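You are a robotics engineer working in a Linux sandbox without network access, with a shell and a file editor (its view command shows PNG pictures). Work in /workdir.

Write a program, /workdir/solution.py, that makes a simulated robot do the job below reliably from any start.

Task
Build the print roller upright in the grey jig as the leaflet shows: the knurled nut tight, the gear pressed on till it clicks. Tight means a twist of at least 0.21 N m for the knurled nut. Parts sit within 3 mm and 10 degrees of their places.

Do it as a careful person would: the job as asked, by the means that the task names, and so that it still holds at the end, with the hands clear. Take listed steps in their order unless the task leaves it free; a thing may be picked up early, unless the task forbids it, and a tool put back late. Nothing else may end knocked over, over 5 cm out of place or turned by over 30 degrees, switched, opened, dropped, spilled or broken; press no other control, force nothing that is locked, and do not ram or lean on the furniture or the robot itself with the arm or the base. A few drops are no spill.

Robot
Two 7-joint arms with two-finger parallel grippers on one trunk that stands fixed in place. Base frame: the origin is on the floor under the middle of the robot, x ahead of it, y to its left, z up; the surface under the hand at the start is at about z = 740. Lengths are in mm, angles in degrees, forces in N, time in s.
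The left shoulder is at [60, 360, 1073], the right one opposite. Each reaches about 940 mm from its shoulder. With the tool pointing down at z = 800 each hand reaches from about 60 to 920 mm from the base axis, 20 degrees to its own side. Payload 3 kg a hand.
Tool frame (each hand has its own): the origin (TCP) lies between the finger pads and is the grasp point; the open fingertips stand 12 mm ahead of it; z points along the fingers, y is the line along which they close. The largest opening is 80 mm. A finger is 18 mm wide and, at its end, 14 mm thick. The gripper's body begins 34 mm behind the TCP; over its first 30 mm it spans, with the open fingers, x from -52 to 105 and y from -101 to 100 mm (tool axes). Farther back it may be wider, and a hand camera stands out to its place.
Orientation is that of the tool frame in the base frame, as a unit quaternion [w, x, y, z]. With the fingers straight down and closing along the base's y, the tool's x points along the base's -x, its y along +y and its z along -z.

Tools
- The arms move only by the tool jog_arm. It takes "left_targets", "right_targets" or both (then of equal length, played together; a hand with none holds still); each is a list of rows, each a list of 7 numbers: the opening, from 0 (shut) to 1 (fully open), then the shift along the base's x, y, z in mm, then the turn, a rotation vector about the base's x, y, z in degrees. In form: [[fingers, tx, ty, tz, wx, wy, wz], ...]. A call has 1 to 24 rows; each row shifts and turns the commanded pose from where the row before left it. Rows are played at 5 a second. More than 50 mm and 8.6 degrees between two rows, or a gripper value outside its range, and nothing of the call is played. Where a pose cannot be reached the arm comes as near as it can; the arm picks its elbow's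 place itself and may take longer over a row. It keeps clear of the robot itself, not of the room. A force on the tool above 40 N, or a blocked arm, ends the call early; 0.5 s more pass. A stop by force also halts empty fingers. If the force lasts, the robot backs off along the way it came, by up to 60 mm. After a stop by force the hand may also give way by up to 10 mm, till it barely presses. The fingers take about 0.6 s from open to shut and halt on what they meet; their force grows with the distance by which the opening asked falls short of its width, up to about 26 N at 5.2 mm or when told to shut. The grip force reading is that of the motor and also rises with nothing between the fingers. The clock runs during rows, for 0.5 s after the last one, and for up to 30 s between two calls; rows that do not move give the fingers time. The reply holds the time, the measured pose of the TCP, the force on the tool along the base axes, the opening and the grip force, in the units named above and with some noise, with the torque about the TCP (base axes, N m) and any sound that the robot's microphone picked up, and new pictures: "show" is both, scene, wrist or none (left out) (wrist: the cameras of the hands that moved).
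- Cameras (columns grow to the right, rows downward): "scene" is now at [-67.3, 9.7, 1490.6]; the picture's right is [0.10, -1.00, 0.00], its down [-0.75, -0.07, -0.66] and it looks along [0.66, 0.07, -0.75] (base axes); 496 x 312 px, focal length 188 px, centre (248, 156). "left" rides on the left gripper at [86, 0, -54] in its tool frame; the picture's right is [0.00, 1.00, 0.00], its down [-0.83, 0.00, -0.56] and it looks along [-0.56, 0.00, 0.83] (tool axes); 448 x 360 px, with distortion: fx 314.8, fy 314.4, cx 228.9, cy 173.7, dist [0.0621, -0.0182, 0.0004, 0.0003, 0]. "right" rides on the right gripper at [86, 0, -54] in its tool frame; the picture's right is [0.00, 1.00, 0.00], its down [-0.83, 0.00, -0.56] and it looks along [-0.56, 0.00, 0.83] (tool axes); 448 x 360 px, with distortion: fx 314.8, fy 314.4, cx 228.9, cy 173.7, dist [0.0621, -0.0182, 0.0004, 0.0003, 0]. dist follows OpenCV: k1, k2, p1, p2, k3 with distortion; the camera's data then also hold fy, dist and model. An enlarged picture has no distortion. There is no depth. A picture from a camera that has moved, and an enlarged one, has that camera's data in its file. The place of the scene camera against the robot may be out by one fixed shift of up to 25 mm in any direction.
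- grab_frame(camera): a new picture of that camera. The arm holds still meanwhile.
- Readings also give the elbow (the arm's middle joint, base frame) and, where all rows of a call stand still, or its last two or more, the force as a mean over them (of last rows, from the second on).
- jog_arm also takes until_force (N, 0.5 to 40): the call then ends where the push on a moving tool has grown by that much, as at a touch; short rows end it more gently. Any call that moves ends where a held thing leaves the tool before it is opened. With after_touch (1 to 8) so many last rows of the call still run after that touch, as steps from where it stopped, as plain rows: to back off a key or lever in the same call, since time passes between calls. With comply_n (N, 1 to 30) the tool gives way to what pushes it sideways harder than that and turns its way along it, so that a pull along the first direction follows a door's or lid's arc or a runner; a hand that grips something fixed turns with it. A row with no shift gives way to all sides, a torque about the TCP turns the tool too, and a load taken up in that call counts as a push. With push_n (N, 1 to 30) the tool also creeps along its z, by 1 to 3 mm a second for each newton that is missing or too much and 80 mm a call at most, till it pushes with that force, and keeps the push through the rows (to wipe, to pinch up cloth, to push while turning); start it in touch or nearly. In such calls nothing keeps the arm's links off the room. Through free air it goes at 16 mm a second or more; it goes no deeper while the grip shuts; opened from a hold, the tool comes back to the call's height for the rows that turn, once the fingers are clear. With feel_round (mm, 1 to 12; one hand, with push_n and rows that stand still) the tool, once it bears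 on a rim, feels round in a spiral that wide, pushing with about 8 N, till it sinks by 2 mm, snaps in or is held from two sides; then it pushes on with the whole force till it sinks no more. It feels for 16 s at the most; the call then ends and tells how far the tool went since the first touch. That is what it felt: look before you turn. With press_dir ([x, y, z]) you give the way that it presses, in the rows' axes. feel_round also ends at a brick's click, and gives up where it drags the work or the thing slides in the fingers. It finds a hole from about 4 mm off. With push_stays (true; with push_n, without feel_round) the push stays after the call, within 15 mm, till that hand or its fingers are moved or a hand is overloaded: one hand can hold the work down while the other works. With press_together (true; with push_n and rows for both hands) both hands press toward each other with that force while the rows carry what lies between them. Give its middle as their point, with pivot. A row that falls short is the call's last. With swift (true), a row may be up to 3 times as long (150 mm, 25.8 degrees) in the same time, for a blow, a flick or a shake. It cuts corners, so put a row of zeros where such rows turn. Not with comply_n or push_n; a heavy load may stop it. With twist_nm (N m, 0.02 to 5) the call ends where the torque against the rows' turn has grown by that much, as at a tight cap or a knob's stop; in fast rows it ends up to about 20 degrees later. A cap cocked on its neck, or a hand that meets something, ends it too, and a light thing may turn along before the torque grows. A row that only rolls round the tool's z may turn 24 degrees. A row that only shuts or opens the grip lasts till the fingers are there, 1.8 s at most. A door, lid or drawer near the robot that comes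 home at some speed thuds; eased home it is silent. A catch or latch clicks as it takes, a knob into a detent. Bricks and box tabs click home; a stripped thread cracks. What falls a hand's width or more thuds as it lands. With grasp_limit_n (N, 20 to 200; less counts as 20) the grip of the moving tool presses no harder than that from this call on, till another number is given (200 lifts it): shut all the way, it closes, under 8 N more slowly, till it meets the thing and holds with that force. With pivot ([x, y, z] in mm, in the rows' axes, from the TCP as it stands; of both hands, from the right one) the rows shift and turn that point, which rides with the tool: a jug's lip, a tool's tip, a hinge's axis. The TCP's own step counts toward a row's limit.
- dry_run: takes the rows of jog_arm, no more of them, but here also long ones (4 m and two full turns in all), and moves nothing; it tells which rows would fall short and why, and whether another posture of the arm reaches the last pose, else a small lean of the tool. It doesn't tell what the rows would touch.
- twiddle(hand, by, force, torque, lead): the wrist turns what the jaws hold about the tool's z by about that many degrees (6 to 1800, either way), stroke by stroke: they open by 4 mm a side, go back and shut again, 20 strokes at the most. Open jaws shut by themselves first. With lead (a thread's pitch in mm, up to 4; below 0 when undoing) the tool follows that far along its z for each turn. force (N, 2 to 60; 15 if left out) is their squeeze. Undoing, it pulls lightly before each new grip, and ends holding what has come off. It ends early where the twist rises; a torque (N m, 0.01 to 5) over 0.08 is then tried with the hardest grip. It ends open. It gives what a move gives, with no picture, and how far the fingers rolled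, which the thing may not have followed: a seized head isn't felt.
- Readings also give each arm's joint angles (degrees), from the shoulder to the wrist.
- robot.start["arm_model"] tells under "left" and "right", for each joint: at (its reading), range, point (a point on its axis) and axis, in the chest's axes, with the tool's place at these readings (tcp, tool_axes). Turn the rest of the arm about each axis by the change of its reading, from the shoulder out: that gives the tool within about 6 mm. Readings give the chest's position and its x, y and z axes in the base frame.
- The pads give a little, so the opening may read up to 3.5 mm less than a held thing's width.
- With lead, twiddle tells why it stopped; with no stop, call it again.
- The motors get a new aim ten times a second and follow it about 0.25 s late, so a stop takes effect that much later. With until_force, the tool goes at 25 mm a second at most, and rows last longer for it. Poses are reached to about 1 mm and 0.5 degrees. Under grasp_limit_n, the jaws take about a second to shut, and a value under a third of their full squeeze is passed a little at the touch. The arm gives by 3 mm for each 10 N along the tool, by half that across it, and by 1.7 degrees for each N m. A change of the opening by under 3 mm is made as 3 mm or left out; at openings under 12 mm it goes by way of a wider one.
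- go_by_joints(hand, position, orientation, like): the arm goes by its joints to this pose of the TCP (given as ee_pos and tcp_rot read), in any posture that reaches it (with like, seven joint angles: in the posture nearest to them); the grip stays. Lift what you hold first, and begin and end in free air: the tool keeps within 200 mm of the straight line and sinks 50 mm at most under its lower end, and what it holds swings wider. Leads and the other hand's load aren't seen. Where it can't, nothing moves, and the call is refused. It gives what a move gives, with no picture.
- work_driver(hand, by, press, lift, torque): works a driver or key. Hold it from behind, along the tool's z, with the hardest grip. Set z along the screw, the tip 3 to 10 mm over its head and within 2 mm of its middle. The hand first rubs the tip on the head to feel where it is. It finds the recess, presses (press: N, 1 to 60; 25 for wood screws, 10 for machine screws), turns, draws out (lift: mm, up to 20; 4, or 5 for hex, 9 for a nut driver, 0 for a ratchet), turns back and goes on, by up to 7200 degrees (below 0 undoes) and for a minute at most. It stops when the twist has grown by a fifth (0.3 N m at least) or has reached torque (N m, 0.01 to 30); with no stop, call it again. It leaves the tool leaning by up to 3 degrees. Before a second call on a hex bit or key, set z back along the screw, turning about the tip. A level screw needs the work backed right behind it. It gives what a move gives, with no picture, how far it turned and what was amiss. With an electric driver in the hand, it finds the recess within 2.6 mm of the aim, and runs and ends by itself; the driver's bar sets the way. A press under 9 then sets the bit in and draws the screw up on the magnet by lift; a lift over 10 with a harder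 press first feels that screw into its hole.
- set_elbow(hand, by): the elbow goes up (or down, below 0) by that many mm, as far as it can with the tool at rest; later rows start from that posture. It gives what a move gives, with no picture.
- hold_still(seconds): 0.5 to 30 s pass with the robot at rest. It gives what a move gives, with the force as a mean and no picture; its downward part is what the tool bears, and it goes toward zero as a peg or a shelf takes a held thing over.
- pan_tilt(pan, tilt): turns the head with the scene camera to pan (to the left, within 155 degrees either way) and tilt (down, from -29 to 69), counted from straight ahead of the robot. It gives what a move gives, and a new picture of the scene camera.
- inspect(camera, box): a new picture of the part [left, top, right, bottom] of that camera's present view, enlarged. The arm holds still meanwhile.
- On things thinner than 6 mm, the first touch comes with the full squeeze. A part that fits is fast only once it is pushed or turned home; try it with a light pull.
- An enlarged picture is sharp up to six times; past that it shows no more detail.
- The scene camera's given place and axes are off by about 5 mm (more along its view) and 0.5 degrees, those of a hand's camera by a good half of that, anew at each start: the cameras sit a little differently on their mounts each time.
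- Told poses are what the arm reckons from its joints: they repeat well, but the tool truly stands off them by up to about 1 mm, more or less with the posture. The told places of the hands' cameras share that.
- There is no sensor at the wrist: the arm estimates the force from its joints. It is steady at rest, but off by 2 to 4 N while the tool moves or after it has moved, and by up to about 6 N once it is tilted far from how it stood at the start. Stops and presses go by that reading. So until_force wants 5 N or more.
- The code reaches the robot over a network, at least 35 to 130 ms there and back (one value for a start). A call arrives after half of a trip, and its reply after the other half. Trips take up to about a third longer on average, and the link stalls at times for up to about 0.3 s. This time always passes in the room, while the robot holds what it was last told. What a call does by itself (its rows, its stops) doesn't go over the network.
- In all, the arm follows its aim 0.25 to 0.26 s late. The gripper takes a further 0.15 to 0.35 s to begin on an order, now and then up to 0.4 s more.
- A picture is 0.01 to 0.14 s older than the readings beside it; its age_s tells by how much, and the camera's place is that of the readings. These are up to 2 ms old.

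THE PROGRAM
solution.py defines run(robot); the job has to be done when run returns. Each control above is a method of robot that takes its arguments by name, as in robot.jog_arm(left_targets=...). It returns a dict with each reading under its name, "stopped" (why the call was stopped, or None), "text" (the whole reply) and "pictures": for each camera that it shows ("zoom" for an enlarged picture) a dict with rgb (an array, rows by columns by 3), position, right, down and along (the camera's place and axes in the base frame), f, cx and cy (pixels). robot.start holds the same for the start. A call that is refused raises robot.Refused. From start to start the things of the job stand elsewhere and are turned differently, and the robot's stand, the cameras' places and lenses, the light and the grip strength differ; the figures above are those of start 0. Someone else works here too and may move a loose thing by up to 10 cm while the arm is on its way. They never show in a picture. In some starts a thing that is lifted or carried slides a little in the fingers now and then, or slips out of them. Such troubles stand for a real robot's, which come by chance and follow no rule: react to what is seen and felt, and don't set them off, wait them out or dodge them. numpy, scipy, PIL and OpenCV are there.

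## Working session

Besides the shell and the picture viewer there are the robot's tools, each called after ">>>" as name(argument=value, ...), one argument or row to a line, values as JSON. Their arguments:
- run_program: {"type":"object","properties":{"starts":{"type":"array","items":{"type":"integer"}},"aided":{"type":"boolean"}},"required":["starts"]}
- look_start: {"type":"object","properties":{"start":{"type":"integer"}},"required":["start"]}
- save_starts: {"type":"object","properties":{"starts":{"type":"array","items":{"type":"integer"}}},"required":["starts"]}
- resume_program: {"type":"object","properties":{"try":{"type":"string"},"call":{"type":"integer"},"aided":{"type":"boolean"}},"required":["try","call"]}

Start 0 reads:
time_s: 0.0
left_ee_pos: [470.5, 309.0, 1054.2]
left_tcp_rot: [0.0, 0.0, 1.0, 0.0]
left_contact_force: [0.0, 0.0, 0.0]
left_wrist_torque: [0.0, 0.0, 0.0]
left_width: 79.9
left_grasp_force: 0.0
left_joint angles: [3.3, -22.2, 3.6, 144.4, 1.6, 57.7, 5.8]
left_elbow: [17.2, 356.9, 1397.0]
right_ee_pos: [521.9, -117.1, 1036.3]
right_tcp_rot: [0.001, 0.0, 1.0, 0.0]
right_contact_force: [0.0, 0.0, 0.0]
right_wrist_torque: [0.0, 0.0, 0.0]
right_width: 79.9
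right_grasp_force: 0.0
right_joint angles: [22.3, -2.2, 5.4, 126.5, 0.2, 55.6, 27.6]
right_elbow: [122.0, -326.2, 1391.9]
chest position: [-0.0, -0.2, 1073.0]
chest axes: [[1.0, -0.0002, 0.0], [0.0002, 1.0, 0.0], [0.0, 0.0, 1.0]]
head pan, tilt: [5.7, 48.6]
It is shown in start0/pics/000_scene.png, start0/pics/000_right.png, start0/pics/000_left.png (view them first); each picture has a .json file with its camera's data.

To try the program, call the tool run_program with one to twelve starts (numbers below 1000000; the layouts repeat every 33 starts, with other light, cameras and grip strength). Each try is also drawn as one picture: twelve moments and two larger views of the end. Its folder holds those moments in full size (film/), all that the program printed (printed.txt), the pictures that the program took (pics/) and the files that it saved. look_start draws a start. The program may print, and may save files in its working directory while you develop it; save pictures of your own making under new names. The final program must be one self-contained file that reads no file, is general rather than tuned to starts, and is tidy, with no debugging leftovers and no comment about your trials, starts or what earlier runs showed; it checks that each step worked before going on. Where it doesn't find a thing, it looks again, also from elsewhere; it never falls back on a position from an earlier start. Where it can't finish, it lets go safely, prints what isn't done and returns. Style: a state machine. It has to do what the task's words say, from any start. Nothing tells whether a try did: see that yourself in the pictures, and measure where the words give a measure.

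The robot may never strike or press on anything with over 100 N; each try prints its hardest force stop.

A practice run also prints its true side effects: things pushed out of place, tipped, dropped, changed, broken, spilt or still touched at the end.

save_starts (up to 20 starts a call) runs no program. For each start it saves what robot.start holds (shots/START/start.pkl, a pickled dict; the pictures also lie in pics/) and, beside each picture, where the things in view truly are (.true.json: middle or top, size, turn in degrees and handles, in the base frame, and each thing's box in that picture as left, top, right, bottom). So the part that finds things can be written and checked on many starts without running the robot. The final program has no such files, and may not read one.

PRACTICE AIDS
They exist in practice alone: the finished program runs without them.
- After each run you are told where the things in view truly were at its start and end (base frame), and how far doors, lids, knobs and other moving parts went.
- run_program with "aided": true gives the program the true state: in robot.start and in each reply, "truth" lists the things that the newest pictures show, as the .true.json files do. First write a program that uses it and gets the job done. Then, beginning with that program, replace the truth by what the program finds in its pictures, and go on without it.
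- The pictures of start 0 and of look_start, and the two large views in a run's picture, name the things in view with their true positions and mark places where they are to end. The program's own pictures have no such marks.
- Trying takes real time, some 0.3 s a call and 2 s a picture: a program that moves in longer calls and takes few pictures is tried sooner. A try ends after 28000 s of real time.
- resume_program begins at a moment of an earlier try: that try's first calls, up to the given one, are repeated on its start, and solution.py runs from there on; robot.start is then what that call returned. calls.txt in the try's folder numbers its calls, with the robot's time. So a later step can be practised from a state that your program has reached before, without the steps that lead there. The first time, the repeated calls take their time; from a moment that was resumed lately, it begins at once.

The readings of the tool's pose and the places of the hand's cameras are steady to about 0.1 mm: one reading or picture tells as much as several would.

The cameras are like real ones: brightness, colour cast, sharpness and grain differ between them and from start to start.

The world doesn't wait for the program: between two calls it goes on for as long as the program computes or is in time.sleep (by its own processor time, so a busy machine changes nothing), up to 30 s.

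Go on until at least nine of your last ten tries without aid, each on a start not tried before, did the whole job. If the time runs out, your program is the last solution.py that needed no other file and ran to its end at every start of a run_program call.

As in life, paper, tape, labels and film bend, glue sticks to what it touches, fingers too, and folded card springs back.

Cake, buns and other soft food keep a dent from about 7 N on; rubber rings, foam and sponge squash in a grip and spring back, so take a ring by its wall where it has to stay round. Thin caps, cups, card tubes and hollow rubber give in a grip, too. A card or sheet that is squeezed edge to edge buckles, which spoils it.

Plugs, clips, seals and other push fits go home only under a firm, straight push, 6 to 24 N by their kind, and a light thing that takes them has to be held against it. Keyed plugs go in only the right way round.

```bash
cd /workdir; ls -laR . | head -50; cat start0/pics/*.json; nproc; free -g; python3 -c "import cv2, scipy, numpy; print(cv2.__version__, scipy.__version__, numpy.__version__)"
```

```text
.:
total 16
drwxr-xr-x  4 agent agent 4096 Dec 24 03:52 .
drwxr-xr-x 22 root  root  4096 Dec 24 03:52 ..
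drwxr-xr-x  2 agent agent 4096 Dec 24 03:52 pics
drwxr-xr-x  3 agent agent 4096 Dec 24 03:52 start0

./pics:
total 8
drwxr-xr-x 2 agent agent 4096 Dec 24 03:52 .
drwxr-xr-x 4 agent agent 4096 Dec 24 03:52 ..

./start0:
total 12
drwxr-xr-x 3 agent agent 4096 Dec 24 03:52 .
drwxr-xr-x 4 agent agent 4096 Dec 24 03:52 ..
drwxr-xr-x 2 agent agent 4096 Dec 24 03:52 pics

./start0/pics:
total 716
drwxr-xr-x 2 agent agent   4096 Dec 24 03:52 .
drwxr-xr-x 3 agent agent   4096 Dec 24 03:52 ..
-rw-r--r-- 1 agent agent    271 Jan  1  1970 000_left.json
-rw-r--r-- 1 agent agent 263884 Jan  1  1970 000_left.png
-rw-r--r-- 1 agent agent    272 Jan  1  1970 000_right.json
-rw-r--r-- 1 agent agent 204093 Jan  1  1970 000_right.png
-rw-r--r-- 1 agent agent    194 Jan  1  1970 000_scene.json
-rw-r--r-- 1 agent agent 241068 Jan  1  1970 000_scene.png
{"position": [383.7, 310.2, 1107.4], "right": [0.001, 1.0, 0.0001], "down": [0.8282, -0.0008, 0.5604], "along": [0.5604, -0.0005, -0.8282], "f": 314.8, "cx": 228.9, "cy": 173.7, "fy": 314.4, "dist": [0.0621, -0.0182, 0.0004, 0.0003, 0], "model": "radial", "age_s": 0.028}{"position": [436.1, -117.2, 1090.5], "right": [0.0012, 1.0, -0.0004], "down": [0.8271, -0.0007, 0.562], "along": [0.562, -0.0011, -0.8271], "f": 314.8, "cx": 228.9, "cy": 173.7, "fy": 314.4, "dist": [0.0621, -0.0182, 0.0004, 0.0003, 0], "model": "radial", "age_s": 0.033}{"position": [-67.3, 9.7, 1490.6], "right": [0.0988, -0.9951, 0.0], "down": [-0.7461, -0.0741, -0.6617], "along": [0.6585, 0.0654, -0.7497], "f": 188.1, "cx": 248.0, "cy": 156.0, "age_s": 0.022}2
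               total        used        free      shared  buff/cache   available
Mem:               3           0           3           0           0           3
Swap:              0           0           0
4.12.0 1.16.1 2.3.5
```

View /workdir/start0/pics/000_scene.png

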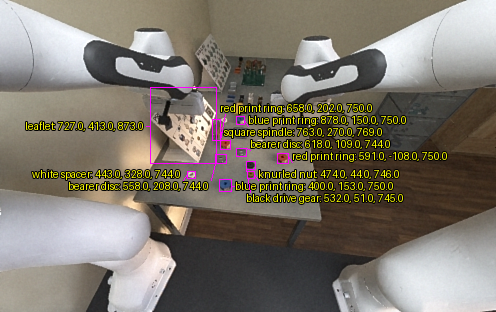

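View /workdir/start0/pics/000_right.png

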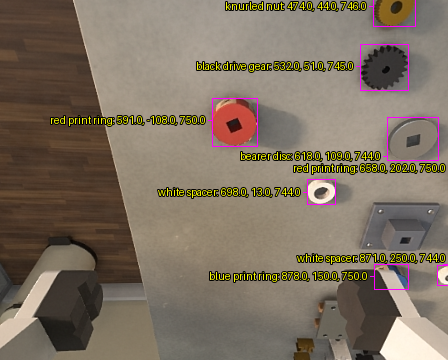

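View /workdir/start0/pics/000_left.png

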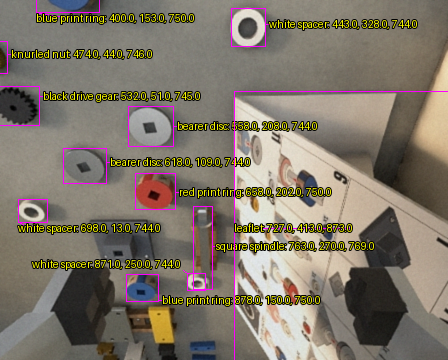

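>>> save_starts(
  starts=[0,1,2,3,4,5,6,7,8,9,10,11,12,13,14,15,16,17,18,19],
)

```text
shots/0: start.pkl, pics/000_scene.true.json, pics/000_right.true.json, pics/000_left.true.json
shots/1: start.pkl, pics/000_scene.true.json, pics/000_right.true.json, pics/000_left.true.json
shots/2: start.pkl, pics/000_scene.true.json, pics/000_right.true.json, pics/000_left.true.json
shots/3: start.pkl, pics/000_scene.true.json, pics/000_right.true.json, pics/000_left.true.json
shots/4: start.pkl, pics/000_scene.true.json, pics/000_right.true.json, pics/000_left.true.json
shots/5: start.pkl, pics/000_scene.true.json, pics/000_right.true.json, pics/000_left.true.json
shots/6: start.pkl, pics/000_scene.true.json, pics/000_right.true.json, pics/000_left.true.json
shots/7: start.pkl, pics/000_scene.true.json, pics/000_right.true.json, pics/000_left.true.json
shots/8: start.pkl, pics/000_scene.true.json, pics/000_right.true.json, pics/000_left.true.json
shots/9: start.pkl, pics/000_scene.true.json, pics/000_right.true.json, pics/000_left.true.json
shots/10: start.pkl, pics/000_scene.true.json, pics/000_right.true.json, pics/000_left.true.json
shots/11: start.pkl, pics/000_scene.true.json, pics/000_right.true.json, pics/000_left.true.json
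shots/12: start.pkl, pics/000_scene.true.json, pics/000_right.true.json, pics/000_left.true.json
shots/13: start.pkl, pics/000_scene.true.json, pics/000_right.true.json, pics/000_left.true.json
shots/14: start.pkl, pics/000_scene.true.json, pics/000_right.true.json, pics/000_left.true.json
shots/15: start.pkl, pics/000_scene.true.json, pics/000_right.true.json, pics/000_left.true.json
shots/16: start.pkl, pics/000_scene.true.json, pics/000_right.true.json, pics/000_left.true.json
shots/17: start.pkl, pics/000_scene.true.json, pics/000_right.true.json, pics/000_left.true.json
shots/18: start.pkl, pics/000_scene.true.json, pics/000_right.true.json, pics/000_left.true.json
shots/19: start.pkl, pics/000_scene.true.json, pics/000_right.true.json, pics/000_left.true.json
```

>>> look_start(
  start=1,
)

```text
time_s: 0.0
left_ee_pos: [533.0, 396.4, 1017.0]
left_tcp_rot: [0.0, 0.0, 1.0, 0.0]
left_contact_force: [0.0, 0.0, 0.0]
left_wrist_torque: [0.0, 0.0, 0.0]
left_width: 79.9
left_grasp_force: 0.0
left_joint angles: [-5.7, -8.6, 1.2, 137.0, 0.2, 51.6, -4.6]
left_elbow: [93.9, 362.0, 1397.9]
right_ee_pos: [477.8, -83.2, 997.6]
right_tcp_rot: [-0.001, 0.001, 1.0, 0.0]
right_contact_force: [0.0, 0.0, 0.0]
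right_wrist_torque: [0.0, 0.0, 0.0]
right_width: 79.9
right_grasp_force: 0.1
right_joint angles: [28.9, -2.6, 4.6, 133.2, 0.3, 49.4, 33.4]
right_elbow: [116.0, -321.0, 1392.2]
chest position: [0.0, -0.1, 1073.0]
chest axes: [[1.0, -0.0002, 0.0], [0.0002, 1.0, 0.0], [0.0, 0.0, 1.0]]
head pan, tilt: [17.1, 50.6]
pictures: runs/002_start1/pics/000_scene.png, runs/002_start1/pics/000_right.png, runs/002_start1/pics/000_left.png
```

```bash
cd /workdir; cat shots/0/pics/000_scene.true.json; echo; python3 -c "
import pickle
d=pickle.load(open('shots/0/start.pkl','rb'))
for k,v in d.items():
    if k=='pictures':
        for c,p in v.items(): print(c,{a:(b if a!='rgb' else b.shape) for a,b in p.items()})
    else: print(k,v)
"; ls -R runs shots/0
```

```text
{"time_s": 0.0, "things": [{"name": "square spindle", "centre": [763.0, 270.0, 769.0], "size": [28.0, 28.0, 180.0], "yaw": 0.0, "tilt": 90, "foot_top_z": [755.0, 783.0], "box": [212, 119, 220, 140]}, {"name": "bearer disc", "centre": [618.0, 109.0, 744.0], "size": [53.0, 53.0, 8.0], "yaw": -75.0, "tilt": 0, "foot_top_z": [740.0, 748.0], "box": [236, 148, 246, 156]}, {"name": "red print ring", "centre": [591.0, -108.0, 750.0], "size": [51.0, 51.0, 20.0], "yaw": -66.0, "tilt": 0, "foot_top_z": [740.0, 760.0], "box": [277, 153, 288, 163]}, {"name": "white spacer", "centre": [698.0, 13.0, 744.0], "size": [36.0, 36.0, 9.0], "yaw": -93.0, "tilt": 0, "foot_top_z": [740.0, 749.0]}, {"name": "blue print ring", "centre": [400.0, 153.0, 750.0], "size": [51.0, 51.0, 20.0], "yaw": 72.0, "tilt": 0, "foot_top_z": [740.0, 760.0], "box": [219, 179, 231, 191]}, {"name": "white spacer", "centre": [443.0, 328.0, 744.0], "size": [36.0, 36.0, 9.0], "yaw": -161.0, "tilt": 0, "foot_top_z": [740.0, 749.0], "box": [187, 171, 195, 178]}, {"name": "red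 print ring", "centre": [658.0, 202.0, 750.0], "size": [51.0, 51.0, 20.0], "yaw": 61.0, "tilt": 0, "foot_top_z": [740.0, 760.0], "box": [220, 140, 230, 149]}, {"name": "white spacer", "centre": [871.0, 250.0, 744.0], "size": [36.0, 36.0, 9.0], "yaw": -33.0, "tilt": 0, "foot_top_z": [740.0, 749.0]}, {"name": "blue print ring", "centre": [878.0, 150.0, 750.0], "size": [51.0, 51.0, 20.0], "yaw": -6.0, "tilt": 0, "foot_top_z": [740.0, 760.0], "box": [236, 116, 244, 124]}, {"name": "bearer disc", "centre": [558.0, 208.0, 744.0], "size": [53.0, 53.0, 8.0], "yaw": 97.0, "tilt": 0, "foot_top_z": [740.0, 748.0], "box": [215, 154, 226, 163]}, {"name": "knurled nut", "centre": [474.0, 44.0, 746.0], "size": [32.0, 32.0, 12.0], "yaw": 86.0, "tilt": 0, "foot_top_z": [740.0, 752.0], "box": [247, 171, 254, 178]}, {"name": "black drive gear", "centre": [532.0, 51.0, 745.0], "size": [44.0, 44.0, 11.0], "yaw": -94.0, "tilt": 0, "foot_top_z": [740.0, 751.0], "box": [246, 161, 255, 169]}, {"name": "leaflet", "centre": [727.0, 413.0, 873.0], "size": [420.0, 193.0, 265.0], "yaw": 1.0, "tilt": 0, "foot_top_z": [740.0, 1005.0], "box": [150, 87, 216, 163]}]}
stopped None
text time_s: 0.0
left_ee_pos: [470.5, 309.0, 1054.2]
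left_tcp_rot: [0.0, 0.0, 1.0, 0.0]
left_contact_force: [0.0, 0.0, 0.0]
left_wrist_torque: [0.0, 0.0, 0.0]
left_width: 79.9
left_grasp_force: 0.0
left_joint angles: [3.3, -22.2, 3.6, 144.4, 1.6, 57.7, 5.8]
left_elbow: [17.2, 356.9, 1397.0]
right_ee_pos: [521.9, -117.1, 1036.3]
right_tcp_rot: [0.001, 0.0, 1.0, 0.0]
right_contact_force: [0.0, 0.0, 0.0]
right_wrist_torque: [0.0, 0.0, 0.0]
right_width: 79.9
right_grasp_force: 0.0
right_joint angles: [22.3, -2.2, 5.4, 126.5, 0.2, 55.6, 27.6]
right_elbow: [122.0, -326.2, 1391.9]
chest position: [-0.0, -0.2, 1073.0]
chest axes: [[1.0, -0.0002, 0.0], [0.0002, 1.0, 0.0], [0.0, 0.0, 1.0]]
head pan, tilt: [5.7, 48.6]
time_s 0.0
left_ee_pos [470.5, 309.0, 1054.2]
left_tcp_rot [0.0, 0.0, 1.0, 0.0]
left_contact_force [0.0, 0.0, 0.0]
left_wrist_torque [0.0, 0.0, 0.0]
left_width 79.9
left_grasp_force 0.0
left_joint angles [3.3, -22.2, 3.6, 144.4, 1.6, 57.7, 5.8]
left_elbow [17.2, 356.9, 1397.0]
right_ee_pos [521.9, -117.1, 1036.3]
right_tcp_rot [0.001, 0.0, 1.0, 0.0]
right_contact_force [0.0, 0.0, 0.0]
right_wrist_torque [0.0, 0.0, 0.0]
right_width 79.9
right_grasp_force 0.0
right_joint angles [22.3, -2.2, 5.4, 126.5, 0.2, 55.6, 27.6]
right_elbow [122.0, -326.2, 1391.9]
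chest position [-0.0, -0.2, 1073.0]
chest axes [[1.0, -0.0002, 0.0], [0.0002, 1.0, 0.0], [0.0, 0.0, 1.0]]
head pan, tilt [5.7, 48.6]
scene {'position': array([ -67.3,    9.7, 1490.6]), 'right': array([ 0.0988, -0.9951,  0.    ]), 'down': array([-0.7461, -0.0741, -0.6617]), 'along': array([ 0.6585,  0.0654, -0.7497]), 'f': 188.1, 'cx': 248.0, 'cy': 156.0, 'age_s': 0.022, 'rgb': (312, 496, 3)}
right {'position': array([ 436.1, -117.2, 1090.5]), 'right': array([ 1.2e-03,  1.0e+00, -4.0e-04]), 'down': array([ 8.271e-01, -7.000e-04,  5.620e-01]), 'along': array([ 0.562 , -0.0011, -0.8271]), 'f': 314.8, 'cx': 228.9, 'cy': 173.7, 'fy': 314.4, 'dist': array([ 0.0621, -0.0182,  0.0004,  0.0003,  0.    ]), 'model': 'radial', 'age_s': 0.033, 'rgb': (360, 448, 3)}
left {'position': array([ 383.7,  310.2, 1107.4]), 'right': array([1.e-03, 1.e+00, 1.e-04]), 'down': array([ 8.282e-01, -8.000e-04,  5.604e-01]), 'along': array([ 5.604e-01, -5.000e-04, -8.282e-01]), 'f': 314.8, 'cx': 228.9, 'cy': 173.7, 'fy': 314.4, 'dist': array([ 0.0621, -0.0182,  0.0004,  0.0003,  0.    ]), 'model': 'radial', 'age_s': 0.028, 'rgb': (360, 448, 3)}
arm_model {'left': {'at': [3.31, -22.2, 3.58, 144.45, 1.6, 57.75, 5.77], 'range': [[-164.0, 164.0], [-99.0, 99.0], [-164.0, 164.0], [6.0, 174.0], [-164.0, 164.0], [-33.0, 179.0], [-209.0, 119.0]], 'point': [[60.0, 360.0, 0.0], [60.0, 360.0, 0.0], [-59.2, 366.9, 292.6], [16.6, 357.4, 323.7], [383.2, 318.0, 188.3], [383.2, 318.0, 188.3], [470.7, 309.1, 81.3]], 'axis': [[0.0, 0.0, -1.0], [0.0578, 0.9983, 0.0], [0.3772, -0.0218, -0.9259], [0.1154, 0.993, 0.0236], [-0.8412, 0.0851, 0.534], [0.1006, 0.9949, -0.0001], [0.0005, 0.0, 1.0]], 'slides': [False, False, False, False, False, False, False], 'tcp': [470.7, 309.1, -18.7], 'tool_axes': [[-1.0, 0.0001, 0.0005], [0.0001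, 1.0, 0.0], [-0.0005, 0.0, -1.0]]}, 'right': {'at': [22.33, -2.21, 5.37, 126.55, 0.17, 55.6, 27.63], 'range': [[-164.0, 164.0], [-99.0, 99.0], [-164.0, 164.0], [6.0, 174.0], [-164.0, 164.0], [-33.0, 179.0], [-209.0, 119.0]], 'point': [[60.0, -360.0, 0.0], [60.0, -360.0, 0.0], [48.7, -364.6, 315.8], [121.7, -326.3, 318.9], [443.9, -157.8, 170.4], [443.9, -157.8, 170.4], [522.0, -117.1, 63.4]], 'axis': [[0.0, 0.0, 1.0], [-0.3799, 0.925, 0.0], [-0.0356, -0.0146, 0.9993], [-0.4648, 0.8854, -0.0036], [0.7319, 0.382, -0.5643], [-0.4633, 0.8862, -0.0011], [0.0012, -0.0006, -1.0]], 'slides': [False, False, False, False, False, False, False], 'tcp': [522.1, -117.1, -36.6], 'tool_axes': [[-1.0, 0.0005, -0.0012], [0.0005, 1.0, -0.0006], [0.0012, -0.0006, -1.0]]}}
runs:
002_start1

runs/002_start1:
pics

runs/002_start1/pics:
000_left.json
000_left.png
000_right.json
000_right.png
000_scene.json
000_scene.png

shots/0:
pics
start.pkl

shots/0/pics:
000_left.json
000_left.png
000_left.true.json
000_right.json
000_right.png
000_right.true.json
000_scene.json
000_scene.png
000_scene.true.json
```

View /workdir/runs/002_start1/pics/000_scene.png

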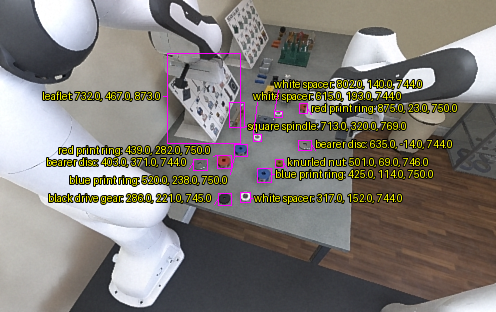

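>>> save_starts(
  starts=[20,21,22,23,24,25,26,27,28,29,30,31,32],
)

```text
shots/20: start.pkl, pics/000_scene.true.json, pics/000_right.true.json, pics/000_left.true.json
shots/21: start.pkl, pics/000_scene.true.json, pics/000_right.true.json, pics/000_left.true.json
shots/22: start.pkl, pics/000_scene.true.json, pics/000_right.true.json, pics/000_left.true.json
shots/23: start.pkl, pics/000_scene.true.json, pics/000_right.true.json, pics/000_left.true.json
shots/24: start.pkl, pics/000_scene.true.json, pics/000_right.true.json, pics/000_left.true.json
shots/25: start.pkl, pics/000_scene.true.json, pics/000_right.true.json, pics/000_left.true.json
shots/26: start.pkl, pics/000_scene.true.json, pics/000_right.true.json, pics/000_left.true.json
shots/27: start.pkl, pics/000_scene.true.json, pics/000_right.true.json, pics/000_left.true.json
shots/28: start.pkl, pics/000_scene.true.json, pics/000_right.true.json, pics/000_left.true.json
shots/29: start.pkl, pics/000_scene.true.json, pics/000_right.true.json, pics/000_left.true.json
shots/30: start.pkl, pics/000_scene.true.json, pics/000_right.true.json, pics/000_left.true.json
shots/31: start.pkl, pics/000_scene.true.json, pics/000_right.true.json, pics/000_left.true.json
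shots/32: start.pkl, pics/000_scene.true.json, pics/000_right.true.json, pics/000_left.true.json
```

```bash
cd /workdir; mkdir -p dev; cat > dev/tab.py <<'E'
import json,pickle,numpy as np,cv2
ims=[]
for s in range(33):
    d=pickle.load(open(f'shots/{s}/start.pkl','rb'))
    th={}
    for c in ['scene','left','right']:
        for t in json.load(open(f'shots/{s}/pics/000_{c}.true.json'))['things']:
            th[(t['name'],tuple(t['centre']))]=t
    print(s,'L',d['left_ee_pos'],'R',d['right_ee_pos'],d['head pan, tilt'],d['chest position'], 'f',d['pictures']['scene']['f'],d['pictures']['left']['f'],d['pictures']['right']['f'])
    print('   ',' '.join(f"{t['name'].split()[0][:4]}{int(t['centre'][0])},{int(t['centre'][1])}" + (f"(y{t['yaw']:.0f},t{t['tilt']},{t['size']},{t['foot_top_z']})" if t['name'] in('leaflet','square spindle') else '') for k,t in sorted(th.items())))
    ims.append(d['pictures']['scene']['rgb'])
for k in range(3):
    x=ims[k*12:k*12+12]
    while len(x)<12:x.append(np.zeros_like(x[0]))
    cv2.imwrite(f'dev/m{k}.png',np.vstack([np.hstack(x[i*3:i*3+3]) for i in range(4)])[:,:,::-1])
E
python3 dev/tab.py
```

```text
0 L [470.5, 309.0, 1054.2] R [521.9, -117.1, 1036.3] [5.7, 48.6] [-0.0, -0.2, 1073.0] f 188.1 314.8 314.8
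    bear558,208 bear618,109 blac532,51 blue400,153 blue878,150 knur474,44 leaf727,413(y1,t0,[420.0, 193.0, 265.0],[740.0, 1005.0]) red591,-108 red658,202 squa763,270(y0,t90,[28.0, 28.0, 180.0],[755.0, 783.0]) whit443,328 whit698,13 whit871,250
1 L [533.0, 396.4, 1017.0] R [477.8, -83.2, 997.6] [17.1, 50.6] [0.0, -0.1, 1073.0] f 233.6 314.8 314.8
    bear403,371 bear635,-14 blac286,221 blue425,114 blue520,238 knur501,69 leaf732,467(y4,t0,[420.0, 193.0, 265.0],[740.0, 1005.0]) red439,282 red875,23 squa713,320(y0,t90,[28.0, 28.0, 180.0],[755.0, 783.0]) whit317,152 whit615,193 whit802,140
2 L [483.4, 321.3, 1046.2] R [625.6, -114.7, 1029.9] [2.4, 51.8] [0.2, 0.0, 1072.9] f 192.6 314.8 314.8
    bear488,233 bear504,57 blac363,232 blue625,-78 blue805,66 knur290,156 leaf601,421(y-1,t0,[420.0, 193.0, 265.0],[740.0, 1005.0]) red441,-48 red822,-105 squa713,270(y0,t90,[28.0, 28.0, 180.0],[755.0, 783.0]) whit359,-51 whit571,63 whit884,281
3 L [513.4, 375.2, 991.0] R [510.6, -120.2, 988.5] [4.7, 50.6] [-0.0, 0.1, 1073.0] f 245.3 314.8 314.8
    bear439,68 bear635,121 blac402,184 blue349,-120 blue812,204 knur554,32 leaf769,421(y-1,t0,[420.0, 193.0, 265.0],[740.0, 1005.0]) red437,-15 red797,62 squa713,270(y0,t90,[28.0, 28.0, 180.0],[755.0, 783.0]) whit507,116 whit554,273 whit632,206
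4 L [385.3, 341.9, 1029.4] R [481.7, -57.1, 991.9] [4.0, 52.4] [-0.0, 0.0, 1072.9] f 189.0 314.8 314.8
    bear489,127 bear503,23 blac484,243 blue607,243 blue649,-2 knur610,125 leaf664,457(y1,t0,[420.0, 193.0, 265.0],[740.0, 1005.0]) red384,183 red733,55 squa713,320(y0,t90,[28.0, 28.0, 180.0],[755.0, 783.0]) whit314,168 whit355,256 whit833,230
5 L [497.1, 298.5, 1022.4] R [511.7, -73.6, 1000.7] [10.6, 47.0] [-0.0, 0.2, 1073.0] f 250.9 314.8 314.8
    bear677,-51 bear726,48 blac477,-93 blue642,103 blue882,50 knur402,210 leaf759,409(y-2,t0,[420.0, 193.0, 265.0],[740.0, 1005.0]) red766,-38 red885,171 squa763,270(y0,t90,[28.0, 28.0, 180.0],[755.0, 783.0]) whit495,206 whit632,269 whit811,36
6 L [501.4, 444.2, 1049.0] R [484.3, 26.2, 996.3] [16.8, 50.0] [0.1, 0.0, 1072.9] f 197.1 314.8 314.8
    bear326,-29 bear389,173 blac625,257 blue418,57 blue825,109 knur748,6 leaf759,475(y-2,t0,[420.0, 193.0, 265.0],[740.0, 1005.0]) red519,116 red943,306 squa713,320(y0,t90,[28.0, 28.0, 180.0],[755.0, 783.0]) whit478,409 whit666,36 whit834,188
7 L [452.4, 343.1, 1043.3] R [519.9, -142.3, 1035.5] [12.2, 49.4] [-0.1, 0.1, 1072.9] f 212.0 314.8 314.8
    bear610,65 bear745,207 blac389,319 blue506,214 blue595,148 knur593,222 leaf697,419(y-2,t0,[420.0, 193.0, 265.0],[740.0, 1005.0]) red365,26 red831,197 squa713,270(y0,t90,[28.0, 28.0, 180.0],[755.0, 783.0]) whit450,58 whit626,-75 whit784,1
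8 L [483.6, 287.8, 1061.4] R [618.2, -148.0, 1062.8] [6.6, 49.6] [0.1, -0.0, 1073.0] f 223.2 314.8 314.8
    bear462,-80 bear735,-65 blac499,137 blue354,105 blue595,-47 knur669,270 leaf817,425(y2,t0,[420.0, 193.0, 265.0],[740.0, 1005.0]) red375,-106 red625,80 squa763,270(y0,t90,[28.0, 28.0, 180.0],[755.0, 783.0]) whit510,308 whit615,249 whit885,71
9 L [399.9, 374.8, 1026.1] R [557.0, 2.7, 1086.8] [13.5, 52.0] [-0.0, 0.1, 1073.0] f 222.9 314.8 314.8
    bear418,159 bear528,-8 blac434,273 blue628,33 blue721,71 knur467,403 leaf776,463(y1,t0,[420.0, 193.0, 265.0],[740.0, 1005.0]) red289,154 red565,168 squa713,320(y0,t90,[28.0, 28.0, 180.0],[755.0, 783.0]) whit538,246 whit817,290 whit818,153
10 L [454.8, 355.2, 1015.4] R [533.0, -68.2, 995.6] [17.8, 52.5] [0.2, 0.0, 1073.0] f 200.7 314.8 314.8
    bear451,214 bear545,288 blac398,311 blue307,172 blue604,42 knur527,196 leaf750,473(y-1,t0,[420.0, 193.0, 265.0],[740.0, 1005.0]) red376,-52 red789,1 squa713,320(y0,t90,[28.0, 28.0, 180.0],[755.0, 783.0]) whit623,154 whit623,233 whit799,119
11 L [543.6, 434.8, 1017.5] R [626.9, -125.1, 1067.7] [12.4, 48.7] [0.1, 0.1, 1073.2] f 251.8 314.8 314.8
    bear407,160 bear660,296 blac342,394 blue617,57 blue651,219 knur471,320 leaf830,527(y1,t0,[420.0, 193.0, 265.0],[740.0, 1005.0]) red482,437 red792,94 squa763,370(y0,t90,[28.0, 28.0, 180.0],[755.0, 783.0]) whit484,-52 whit717,65 whit886,272
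12 L [416.8, 357.2, 1066.6] R [549.0, -136.1, 1027.3] [16.5, 52.1] [0.1, 0.1, 1073.0] f 249.4 314.8 314.8
    bear404,192 bear649,128 blac391,76 blue424,-49 blue822,28 knur716,10 red584,272 red861,194 squa763,270(y0,t90,[28.0, 28.0, 180.0],[755.0, 783.0]) whit463,53 whit562,177 whit815,-54
13 L [412.1, 386.4, 1013.1] R [482.7, -45.1, 1044.4] [16.8, 50.1] [0.0, -0.0, 1073.0] f 221.8 314.8 314.8
    bear390,183 bear441,42 blac569,235 blue492,142 blue606,152 knur424,316 leaf778,432(y0,t0,[420.0, 193.0, 265.0],[740.0, 1005.0]) red843,59 red852,-73 squa763,270(y0,t90,[28.0, 28.0, 180.0],[755.0, 783.0]) whit513,314 whit686,80 whit907,155
14 L [457.5, 358.2, 1027.2] R [480.0, -69.9, 1034.7] [17.6, 50.6] [-0.1, 0.0, 1072.8] f 255.9 314.8 314.8
    bear423,-19 bear437,210 blac434,335 blue563,8 blue648,84 knur845,276 leaf765,479(y0,t0,[420.0, 193.0, 265.0],[740.0, 1005.0]) red737,80 red785,-27 squa763,320(y0,t90,[28.0, 28.0, 180.0],[755.0, 783.0]) whit320,224 whit632,331 whit858,124
15 L [389.7, 343.2, 1084.0] R [567.5, -119.5, 1034.6] [15.8, 49.2] [-0.2, -0.0, 1072.8] f 231.1 314.8 314.8
    bear504,63 bear562,-166 blac383,159 blue401,360 blue633,197 knur733,9 red524,186 red855,72 squa763,270(y0,t90,[28.0, 28.0, 180.0],[755.0, 783.0]) whit618,64 whit618,277 whit707,-93
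16 L [409.6, 501.7, 1060.6] R [534.9, 30.0, 1017.5] [25.7, 52.9] [0.1, -0.0, 1072.8] f 249.7 314.8 314.8
    bear315,248 bear466,207 blac686,89 blue395,24 blue565,77 knur818,289 leaf680,520(y1,t0,[420.0, 193.0, 265.0],[740.0, 1005.0]) red553,296 red816,219 squa713,370(y0,t90,[28.0, 28.0, 180.0],[755.0, 783.0]) whit399,391 whit589,219 whit758,138
17 L [433.8, 426.7, 989.3] R [407.5, -51.3, 1075.8] [12.1, 51.3] [0.0, -0.0, 1073.0] f 202.2 314.8 314.8
    bear309,154 bear445,347 blac390,-86 blue626,58 blue812,49 knur557,39 leaf729,426(y-1,t0,[420.0, 193.0, 265.0],[740.0, 1005.0]) red537,-148 red590,154 squa713,270(y0,t90,[28.0, 28.0, 180.0],[755.0, 783.0]) whit391,137 whit495,240 whit705,-45
18 L [496.4, 429.0, 1008.8] R [483.3, -42.3, 1022.8] [8.1, 52.5] [-0.1, -0.0, 1073.1] f 202.6 314.8 314.8
    bear499,70 bear556,-68 blac290,-19 blue621,122 blue845,49 knur449,238 leaf667,472(y0,t0,[420.0, 193.0, 265.0],[740.0, 1005.0]) red397,127 red638,-14 squa713,320(y0,t90,[28.0, 28.0, 180.0],[755.0, 783.0]) whit570,275 whit629,217 whit814,182
19 L [417.1, 383.0, 1075.6] R [483.1, 44.9, 1025.4] [19.4, 46.1] [-0.1, -0.2, 1072.8] f 257.8 314.8 314.8
    bear626,340 bear660,178 blac535,528 blue707,271 blue923,196 knur724,88 red437,211 red761,356 squa813,420(y0,t90,[28.0, 28.0, 180.0],[755.0, 783.0]) whit380,324 whit541,318 whit940,371
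20 L [478.8, 469.0, 1053.0] R [483.1, 41.6, 999.1] [12.9, 51.0] [-0.0, 0.0, 1072.7] f 217.5 314.8 314.8
    bear417,267 bear506,103 blac311,130 blue322,240 blue773,35 knur432,179 leaf715,529(y0,t0,[420.0, 193.0, 265.0],[740.0, 1005.0]) red447,425 red637,18 squa713,370(y0,t90,[28.0, 28.0, 180.0],[755.0, 783.0]) whit391,120 whit585,392 whit607,168
21 L [496.8, 338.7, 989.0] R [483.7, -38.4, 999.6] [19.8, 51.4] [-0.1, -0.0, 1073.0] f 231.2 314.8 314.8
    bear485,295 bear588,299 blac325,180 blue429,170 blue735,16 knur535,194 leaf715,529(y0,t0,[420.0, 193.0, 265.0],[740.0, 1005.0]) red401,299 red811,106 squa713,370(y0,t90,[28.0, 28.0, 180.0],[755.0, 783.0]) whit590,-16 whit598,125 whit873,348
22 L [466.0, 425.5, 990.7] R [602.4, -120.6, 1015.5] [13.2, 50.7] [0.0, -0.0, 1073.0] f 197.5 314.8 314.8
    bear479,42 bear570,209 blac375,338 blue273,187 blue721,-21 knur585,22 leaf782,410(y2,t0,[420.0, 193.0, 265.0],[740.0, 1005.0]) red355,161 red835,134 squa713,270(y0,t90,[28.0, 28.0, 180.0],[755.0, 783.0]) whit353,47 whit478,291 whit801,51
23 L [456.8, 365.7, 1080.4] R [586.1, -41.1, 1080.9] [13.1, 51.7] [-0.1, -0.1, 1072.9] f 205.7 314.8 314.8
    bear484,415 bear639,239 blac305,16 blue459,33 blue613,-32 knur404,227 leaf775,455(y2,t0,[420.0, 193.0, 265.0],[740.0, 1005.0]) red560,117 red719,29 squa713,320(y0,t90,[28.0, 28.0, 180.0],[755.0, 783.0]) whit327,197 whit529,236 whit827,262
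24 L [426.5, 437.6, 1052.8] R [640.7, 4.3, 1056.9] [11.5, 50.4] [0.0, -0.1, 1073.0] f 246.5 314.8 314.8
    bear485,225 bear595,211 blac386,322 blue508,360 blue760,140 knur597,299 leaf793,557(y-2,t0,[420.0, 193.0, 265.0],[740.0, 1005.0]) red396,75 red669,137 squa763,420(y0,t90,[28.0, 28.0, 180.0],[755.0, 783.0]) whit330,216 whit671,348 whit843,195
25 L [551.6, 306.0, 1090.6] R [482.3, -53.8, 1023.9] [10.2, 51.0] [0.0, -0.1, 1073.0] f 200.9 314.8 314.8
    bear323,200 bear536,134 blac467,303 blue808,64 blue819,168 knur355,-20 leaf797,402(y-1,t0,[420.0, 193.0, 265.0],[740.0, 1005.0]) red598,19 red774,-27 squa713,270(y0,t90,[28.0, 28.0, 180.0],[755.0, 783.0]) whit559,258 whit614,140 whit692,211
26 L [580.5, 339.6, 1037.9] R [582.6, -163.6, 1049.3] [7.9, 48.5] [-0.2, -0.1, 1073.0] f 238.7 314.8 314.8
    bear619,62 bear694,211 blac398,17 blue485,-89 blue600,164 knur484,118 leaf765,429(y0,t0,[420.0, 193.0, 265.0],[740.0, 1005.0]) red502,206 red816,29 squa763,270(y0,t90,[28.0, 28.0, 180.0],[755.0, 783.0]) whit425,307 whit622,-50 whit935,276
27 L [441.2, 315.6, 1006.0] R [681.0, -112.8, 1064.4] [21.2, 52.5] [-0.2, -0.1, 1073.1] f 224.0 314.8 314.8
    bear336,37 bear466,67 blac549,241 blue577,164 blue675,42 knur435,448 leaf715,479(y0,t0,[420.0, 193.0, 265.0],[740.0, 1005.0]) red316,403 red838,92 squa713,320(y0,t90,[28.0, 28.0, 180.0],[755.0, 783.0]) whit509,330 whit660,260 whit855,8
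28 L [527.0, 440.0, 1061.0] R [481.9, -51.7, 1011.8] [18.3, 51.1] [0.2, -0.0, 1072.9] f 229.7 314.8 314.8
    bear423,113 bear597,225 blac532,366 blue553,-13 blue714,-17 knur796,-13 leaf812,460(y3,t0,[420.0, 193.0, 265.0],[740.0, 1005.0]) red559,137 red823,176 squa713,320(y0,t90,[28.0, 28.0, 180.0],[755.0, 783.0]) whit292,211 whit384,19 whit831,100
29 L [470.8, 333.6, 1054.3] R [482.2, -54.2, 1031.2] [16.8, 48.5] [-0.1, -0.0, 1073.1] f 242.7 314.8 314.8
    bear598,198 bear619,83 blac414,297 blue738,311 blue780,84 knur572,340 leaf753,523(y1,t0,[420.0, 193.0, 265.0],[740.0, 1005.0]) red376,144 red877,139 squa763,370(y0,t90,[28.0, 28.0, 180.0],[755.0, 783.0]) whit481,122 whit671,276 whit857,365
30 L [370.7, 418.7, 1079.3] R [485.7, 1.1, 1037.8] [2.0, 50.6] [0.0, 0.0, 1073.2] f 190.3 314.8 314.8
    bear385,226 bear743,8 blac395,-7 blue653,138 blue661,-84 knur880,238 red436,125 red637,245 squa763,320(y0,t90,[28.0, 28.0, 180.0],[755.0, 783.0]) whit564,162 whit636,23 whit871,121
31 L [420.0, 308.6, 1053.3] R [481.4, -59.5, 1014.5] [2.1, 49.4] [0.2, -0.0, 1073.0] f 228.4 314.8 314.8
    bear394,284 bear620,243 blac628,78 blue502,-51 blue628,154 knur725,68 leaf756,405(y2,t0,[420.0, 193.0, 265.0],[740.0, 1005.0]) red590,-93 red859,-64 squa763,270(y0,t90,[28.0, 28.0, 180.0],[755.0, 783.0]) whit454,40 whit753,-102 whit844,195
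32 L [378.3, 412.4, 1072.1] R [483.9, 39.5, 1038.8] [8.6, 50.1] [0.0, 0.1, 1072.9] f 221.1 314.8 314.8
    bear316,305 bear607,-97 blac553,316 blue620,172 blue818,10 knur828,314 leaf681,481(y0,t0,[420.0, 193.0, 265.0],[740.0, 1005.0]) red511,164 red825,180 squa713,320(y0,t90,[28.0, 28.0, 180.0],[755.0, 783.0]) whit392,270 whit446,-22 whit682,18
```

View /workdir/dev/m0.png

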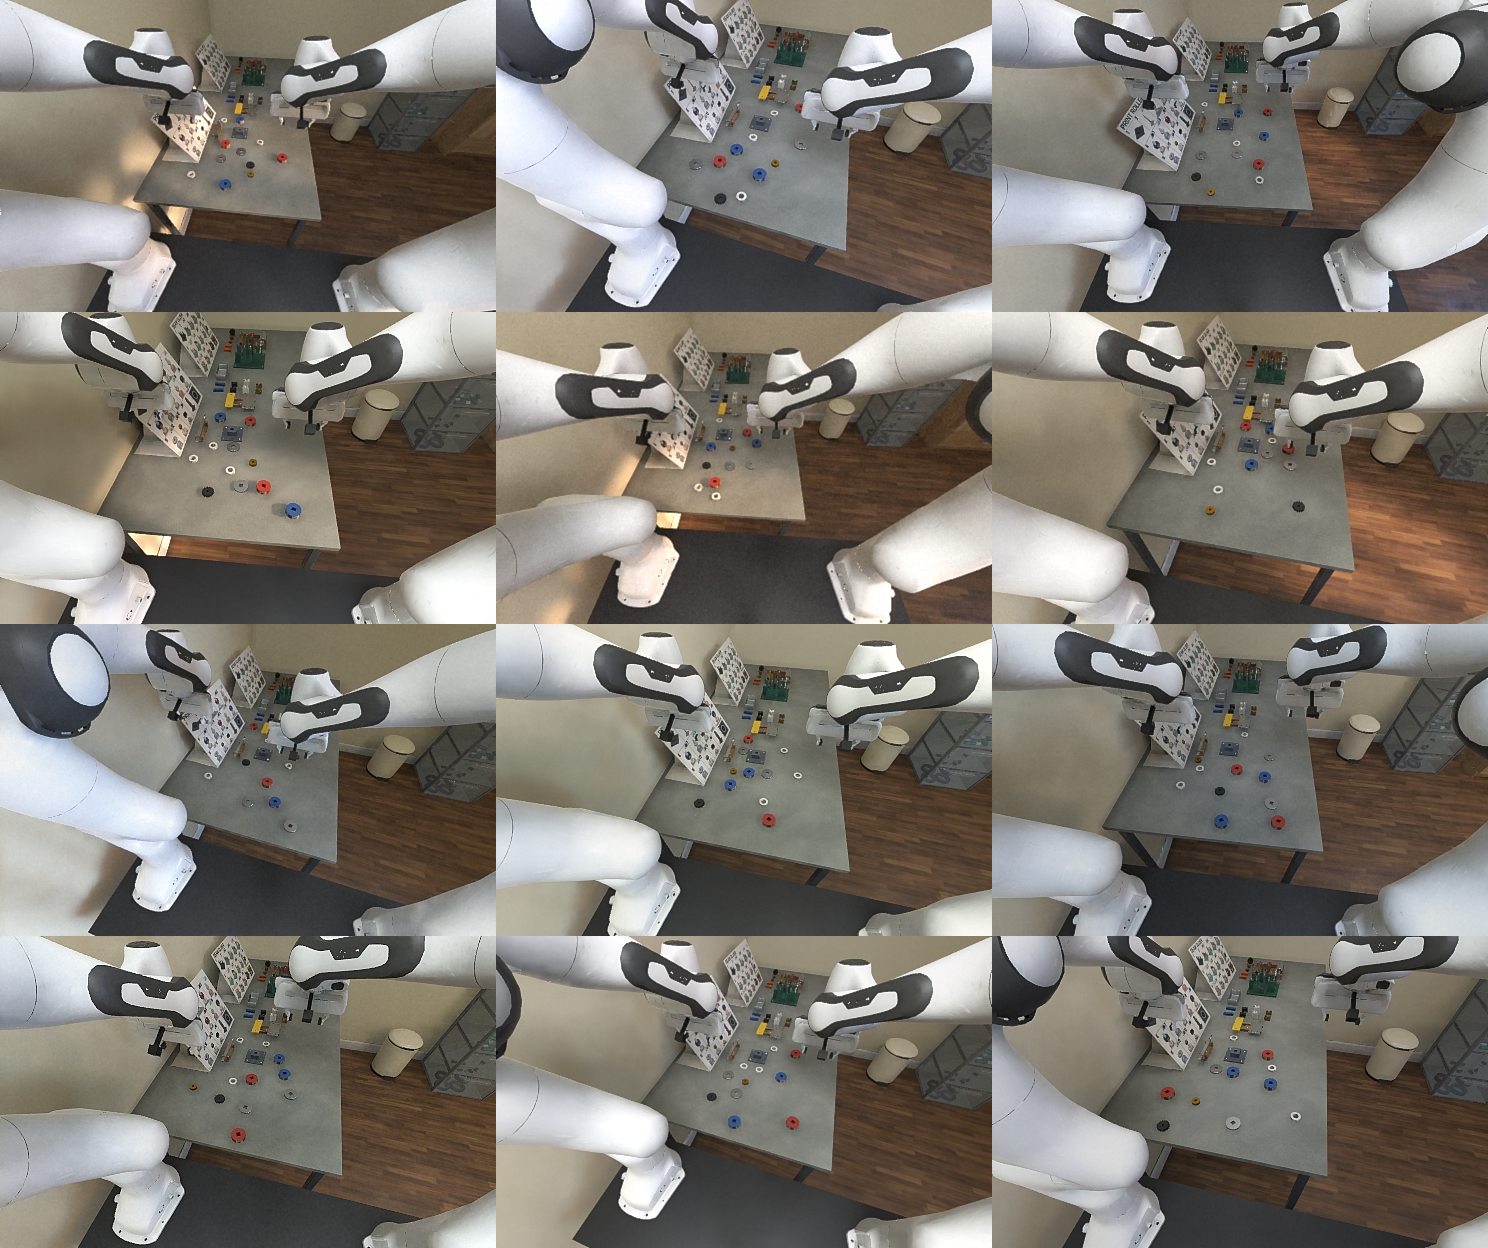

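```bash
cd /workdir; cat > dev/lib0.py <<'E'
import numpy as np, cv2, pickle
from scipy.spatial.transform import Rotation as Rot
DOWN = np.diag([-1.,1.,-1.])
def rz(a): return Rot.from_euler('z',a,degrees=True).as_matrix()
def rx(a): return Rot.from_euler('x',a,degrees=True).as_matrix()
def ry(a): return Rot.from_euler('y',a,degrees=True).as_matrix()
def q2m(q): return Rot.from_quat([q[1],q[2],q[3],q[0]]).as_matrix()
class H:
    def __init__(s,robot):
        s.r=robot; s.last=robot.start; s.grip={'left':1.0,'right':1.0}
    def pose(s,h): return np.array(s.last[h+'_ee_pos']), q2m(s.last[h+'_tcp_rot'])
    def rows(s,h,p,R,step=45,ang=8):
        p0,R0=s.pose(h)
        d=np.array(p,float)-p0; w=Rot.from_matrix(R@R0.T).as_rotvec(degrees=True)
        n=int(max(1,np.ceil(np.linalg.norm(d)/step),np.ceil(np.linalg.norm(w)/ang)))
        return [[s.grip[h],*map(float,d/n),*map(float,w/n)]]*n
    def move(s,h,p,R,step=45,ang=8,**k):
        rows=s.rows(h,p,R,step,ang)
        for i in range(0,len(rows),24):
            s.last=s.r.jog_arm(**{h+'_targets':rows[i:i+24]},**k)
            if s.last['stopped']: print('STOP',s.last['stopped']);break
        print(h,'move',np.round(p,1),'->',s.last[h+'_ee_pos'],s.last[h+'_joint angles'],s.last[h+'_contact_force'],s.last['time_s'])
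        return s.last
    def zoom(s,cam,box,name):
        r=s.r.inspect(camera=cam,box=[int(b) for b in box]); p=r['pictures']['zoom']
        s.save(p,name); return p
    def shot(s,cam,name):
        r=s.r.grab_frame(camera=cam); p=r['pictures'][cam]; s.save(p,name); return p
    def save(s,p,name):
        cv2.imwrite(name+'.png',np.ascontiguousarray(p['rgb'][:,:,::-1])); pickle.dump(p,open(name+'.pkl','wb'))
        print(name,p['rgb'].shape,{k:v for k,v in p.items() if k!='rgb'})
def proj(p,X):
    d=np.array(X,float)-p['position']; z=d@p['along']
    return np.stack([p['cx']+p['f']*(d@p['right'])/z,p['cy']+p['f']*(d@p['down'])/z],-1)
E
cat dev/lib0.py > solution.py; cat >> solution.py <<'E'
def run(robot):
    h=H(robot)
    h.move('left',[300,450,1150],DOWN)
    R=rx(25)@rz(90)@DOWN
    h.move('right',[700,100,1030],R)
    print(h.last['text'])
    p=h.shot('right','leaf')
    for i in range(3):
        for j in range(3):
            h.zoom('right',[j*140,i*110,j*140+168,i*110+135],f'leaf{i}{j}')
    r=robot.inspect(camera='scene',box=[200,100,280,150]); print(r['text'], r.keys())
    h.shot('scene','scene')
E
```

```text
(no output)
```

>>> run_program(
  starts=[0],
  aided=true,
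)

```text
start 0: the program ran to its end; ended at 6 s after 14 calls; force stops 0; side effects: none; picture: runs/004_start0/film.png
truly, at the start (base frame, mm): square spindle middle [763.0, 270.0, 769.0], turned 0.0 degrees; bearer disc middle [618.0, 109.0, 744.0], turned -75.0 degrees; red print ring middle [591.0, -108.0, 750.0], turned -66.0 degrees; white spacer middle [698.0, 13.0, 744.0], turned -93.0 degrees; blue print ring middle [400.0, 153.0, 750.0], turned 72.0 degrees; white spacer middle [443.0, 328.0, 744.0], turned -161.0 degrees; red print ring middle [658.0, 202.0, 750.0], turned 61.0 degrees; white spacer middle [871.0, 250.0, 744.0], turned -33.0 degrees; blue print ring middle [878.0, 150.0, 750.0], turned -6.0 degrees; bearer disc middle [558.0, 208.0, 744.0], turned 97.0 degrees; knurled nut middle [474.0, 44.0, 746.0], turned 86.0 degrees; black drive gear middle [532.0, 51.0, 745.0], turned -94.0 degrees; leaflet middle [727.0, 413.0, 873.0], turned 1.0 degrees
truly, at the end (base frame, mm): square spindle middle [763.0, 270.0, 769.0], turned 0.0 degrees; bearer disc middle [618.0, 109.0, 744.0], turned -75.0 degrees; red print ring middle [591.0, -108.0, 750.0], turned -66.0 degrees; white spacer middle [698.0, 13.0, 744.0], turned -93.0 degrees; blue print ring middle [400.0, 153.0, 750.0], turned 72.0 degrees; white spacer middle [443.0, 328.0, 744.0], turned -161.0 degrees; red print ring middle [658.0, 202.0, 750.0], turned 61.0 degrees; white spacer middle [871.0, 250.0, 744.0], turned -33.0 degrees; blue print ring middle [878.0, 150.0, 750.0], turned -6.0 degrees; bearer disc middle [558.0, 208.0, 744.0], turned 97.0 degrees; knurled nut middle [474.0, 44.0, 746.0], turned 86.0 degrees; black drive gear middle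 [532.0, 51.0, 745.0], turned -94.0 degrees; leaflet middle [727.0, 413.0, 873.0], turned 1.0 degrees; feed table middle [987.0, 83.0, 757.0], turned 0.0 degrees; yellow delivery plate middle [987.0, 175.0, 758.0], turned 0.0 degrees
, 'f': 847.7, 'cx': 604.8, 'cy': 460.1, 'age_s': 0.042}
leaf01 (358, 448, 3) {'position': array([ 700.1,   -1.3, 1043. ]), 'right': array([-1.0e+00,  2.5e-03,  1.0e-04]), 'down': array([0.0014, 0.5092, 0.8606]), 'along': array([ 0.0021,  0.8606, -0.5092]), 'f': 843.9, 'cx': 236.9, 'cy': 460.2, 'age_s': 0.035}
leaf02 (358, 448, 3) {'position': array([ 700.1,   -1.4, 1042.9]), 'right': array([-1.0e+00,  2.8e-03,  3.0e-04]), 'down': array([0.0017, 0.5091, 0.8606]), 'along': array([ 0.0022,  0.8606, -0.5091]), 'f': 847.7, 'cx': -131.3, 'cy': 460.1, 'age_s': 0.049}
leaf10 (358, 448, 3) {'position': array([ 700.1,   -1.4, 1042.8]), 'right': array([-1.e+00,  3.e-03,  4.e-04]), 'down': array([0.0019, 0.5091, 0.8606]), 'along': array([ 0.0023,  0.8606, -0.5091]), 'f': 838.9, 'cx': 601.9, 'cy': 169.1, 'age_s': 0.042}
leaf11 (358, 448, 3) {'position': array([ 700. ,   -1.4, 1042.8]), 'right': array([-1.0e+00,  3.1e-03,  4.0e-04]), 'down': array([0.0019, 0.5091, 0.8607]), 'along': array([ 0.0024,  0.8607, -0.5091]), 'f': 836.8, 'cx': 236.9, 'cy': 169.1, 'age_s': 0.046}
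leaf12 (358, 448, 3) {'position': array([ 700. ,   -1.4, 1042.9]), 'right': array([-1.0e+00,  3.2e-03,  4.0e-04]), 'down': array([0.002 , 0.509 , 0.8607]), 'along': array([ 0.0025,  0.8607, -0.509 ]), 'f': 838.3, 'cx': -128.3, 'cy': 169.2, 'age_s': 0.049}
leaf20 (358, 448, 3) {'position': array([ 700. ,   -1.4, 1042.9]), 'right': array([-1.0e+00,  3.3e-03,  3.0e-04]), 'down': array([0.002 , 0.509 , 0.8607]), 'along': array([ 0.0026,  0.8607, -0.509 ]), 'f': 849.3, 'cx': 605.3, 'cy': -121.7, 'age_s': 0.019}
leaf21 (358, 448, 3) {'position': array([ 700. ,   -1.4, 1042.9]), 'right': array([-1.0e+00,  3.3e-03,  3.0e-04]), 'down': array([0.002 , 0.509 , 0.8607]), 'along': array([ 0.0026,  0.8607, -0.509 ]), 'f': 844.3, 'cx': 236.9, 'cy': -121.6, 'age_s': 0.023}
leaf22 (358, 448, 3) {'position': array([ 700. ,   -1.3, 1042.9]), 'right': array([-1.0e+00,  3.3e-03,  3.0e-04]), 'down': array([0.002 , 0.509 , 0.8607]), 'along': array([ 0.0026,  0.8607, -0.509 ]), 'f': 848.7, 'cx': -131.5, 'cy': -121.6, 'age_s': 0.049}
6.20 times; it has an f, cx and cy of its own dict_keys(['stopped', 'text', '6.20 times; it has an f, cx and cy of its own', 'truth', 'pictures'])
scene (312, 496, 3) {'position': array([ -67.3,    9.6, 1490.6]), 'right': array([ 0.099 , -0.9951,  0.    ]), 'down': array([-0.7461, -0.0742, -0.6617]), 'along': array([ 0.6585,  0.0655, -0.7497]), 'f': 188.1, 'cx': 248.0, 'cy': 156.0, 'age_s': 0.035}
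```

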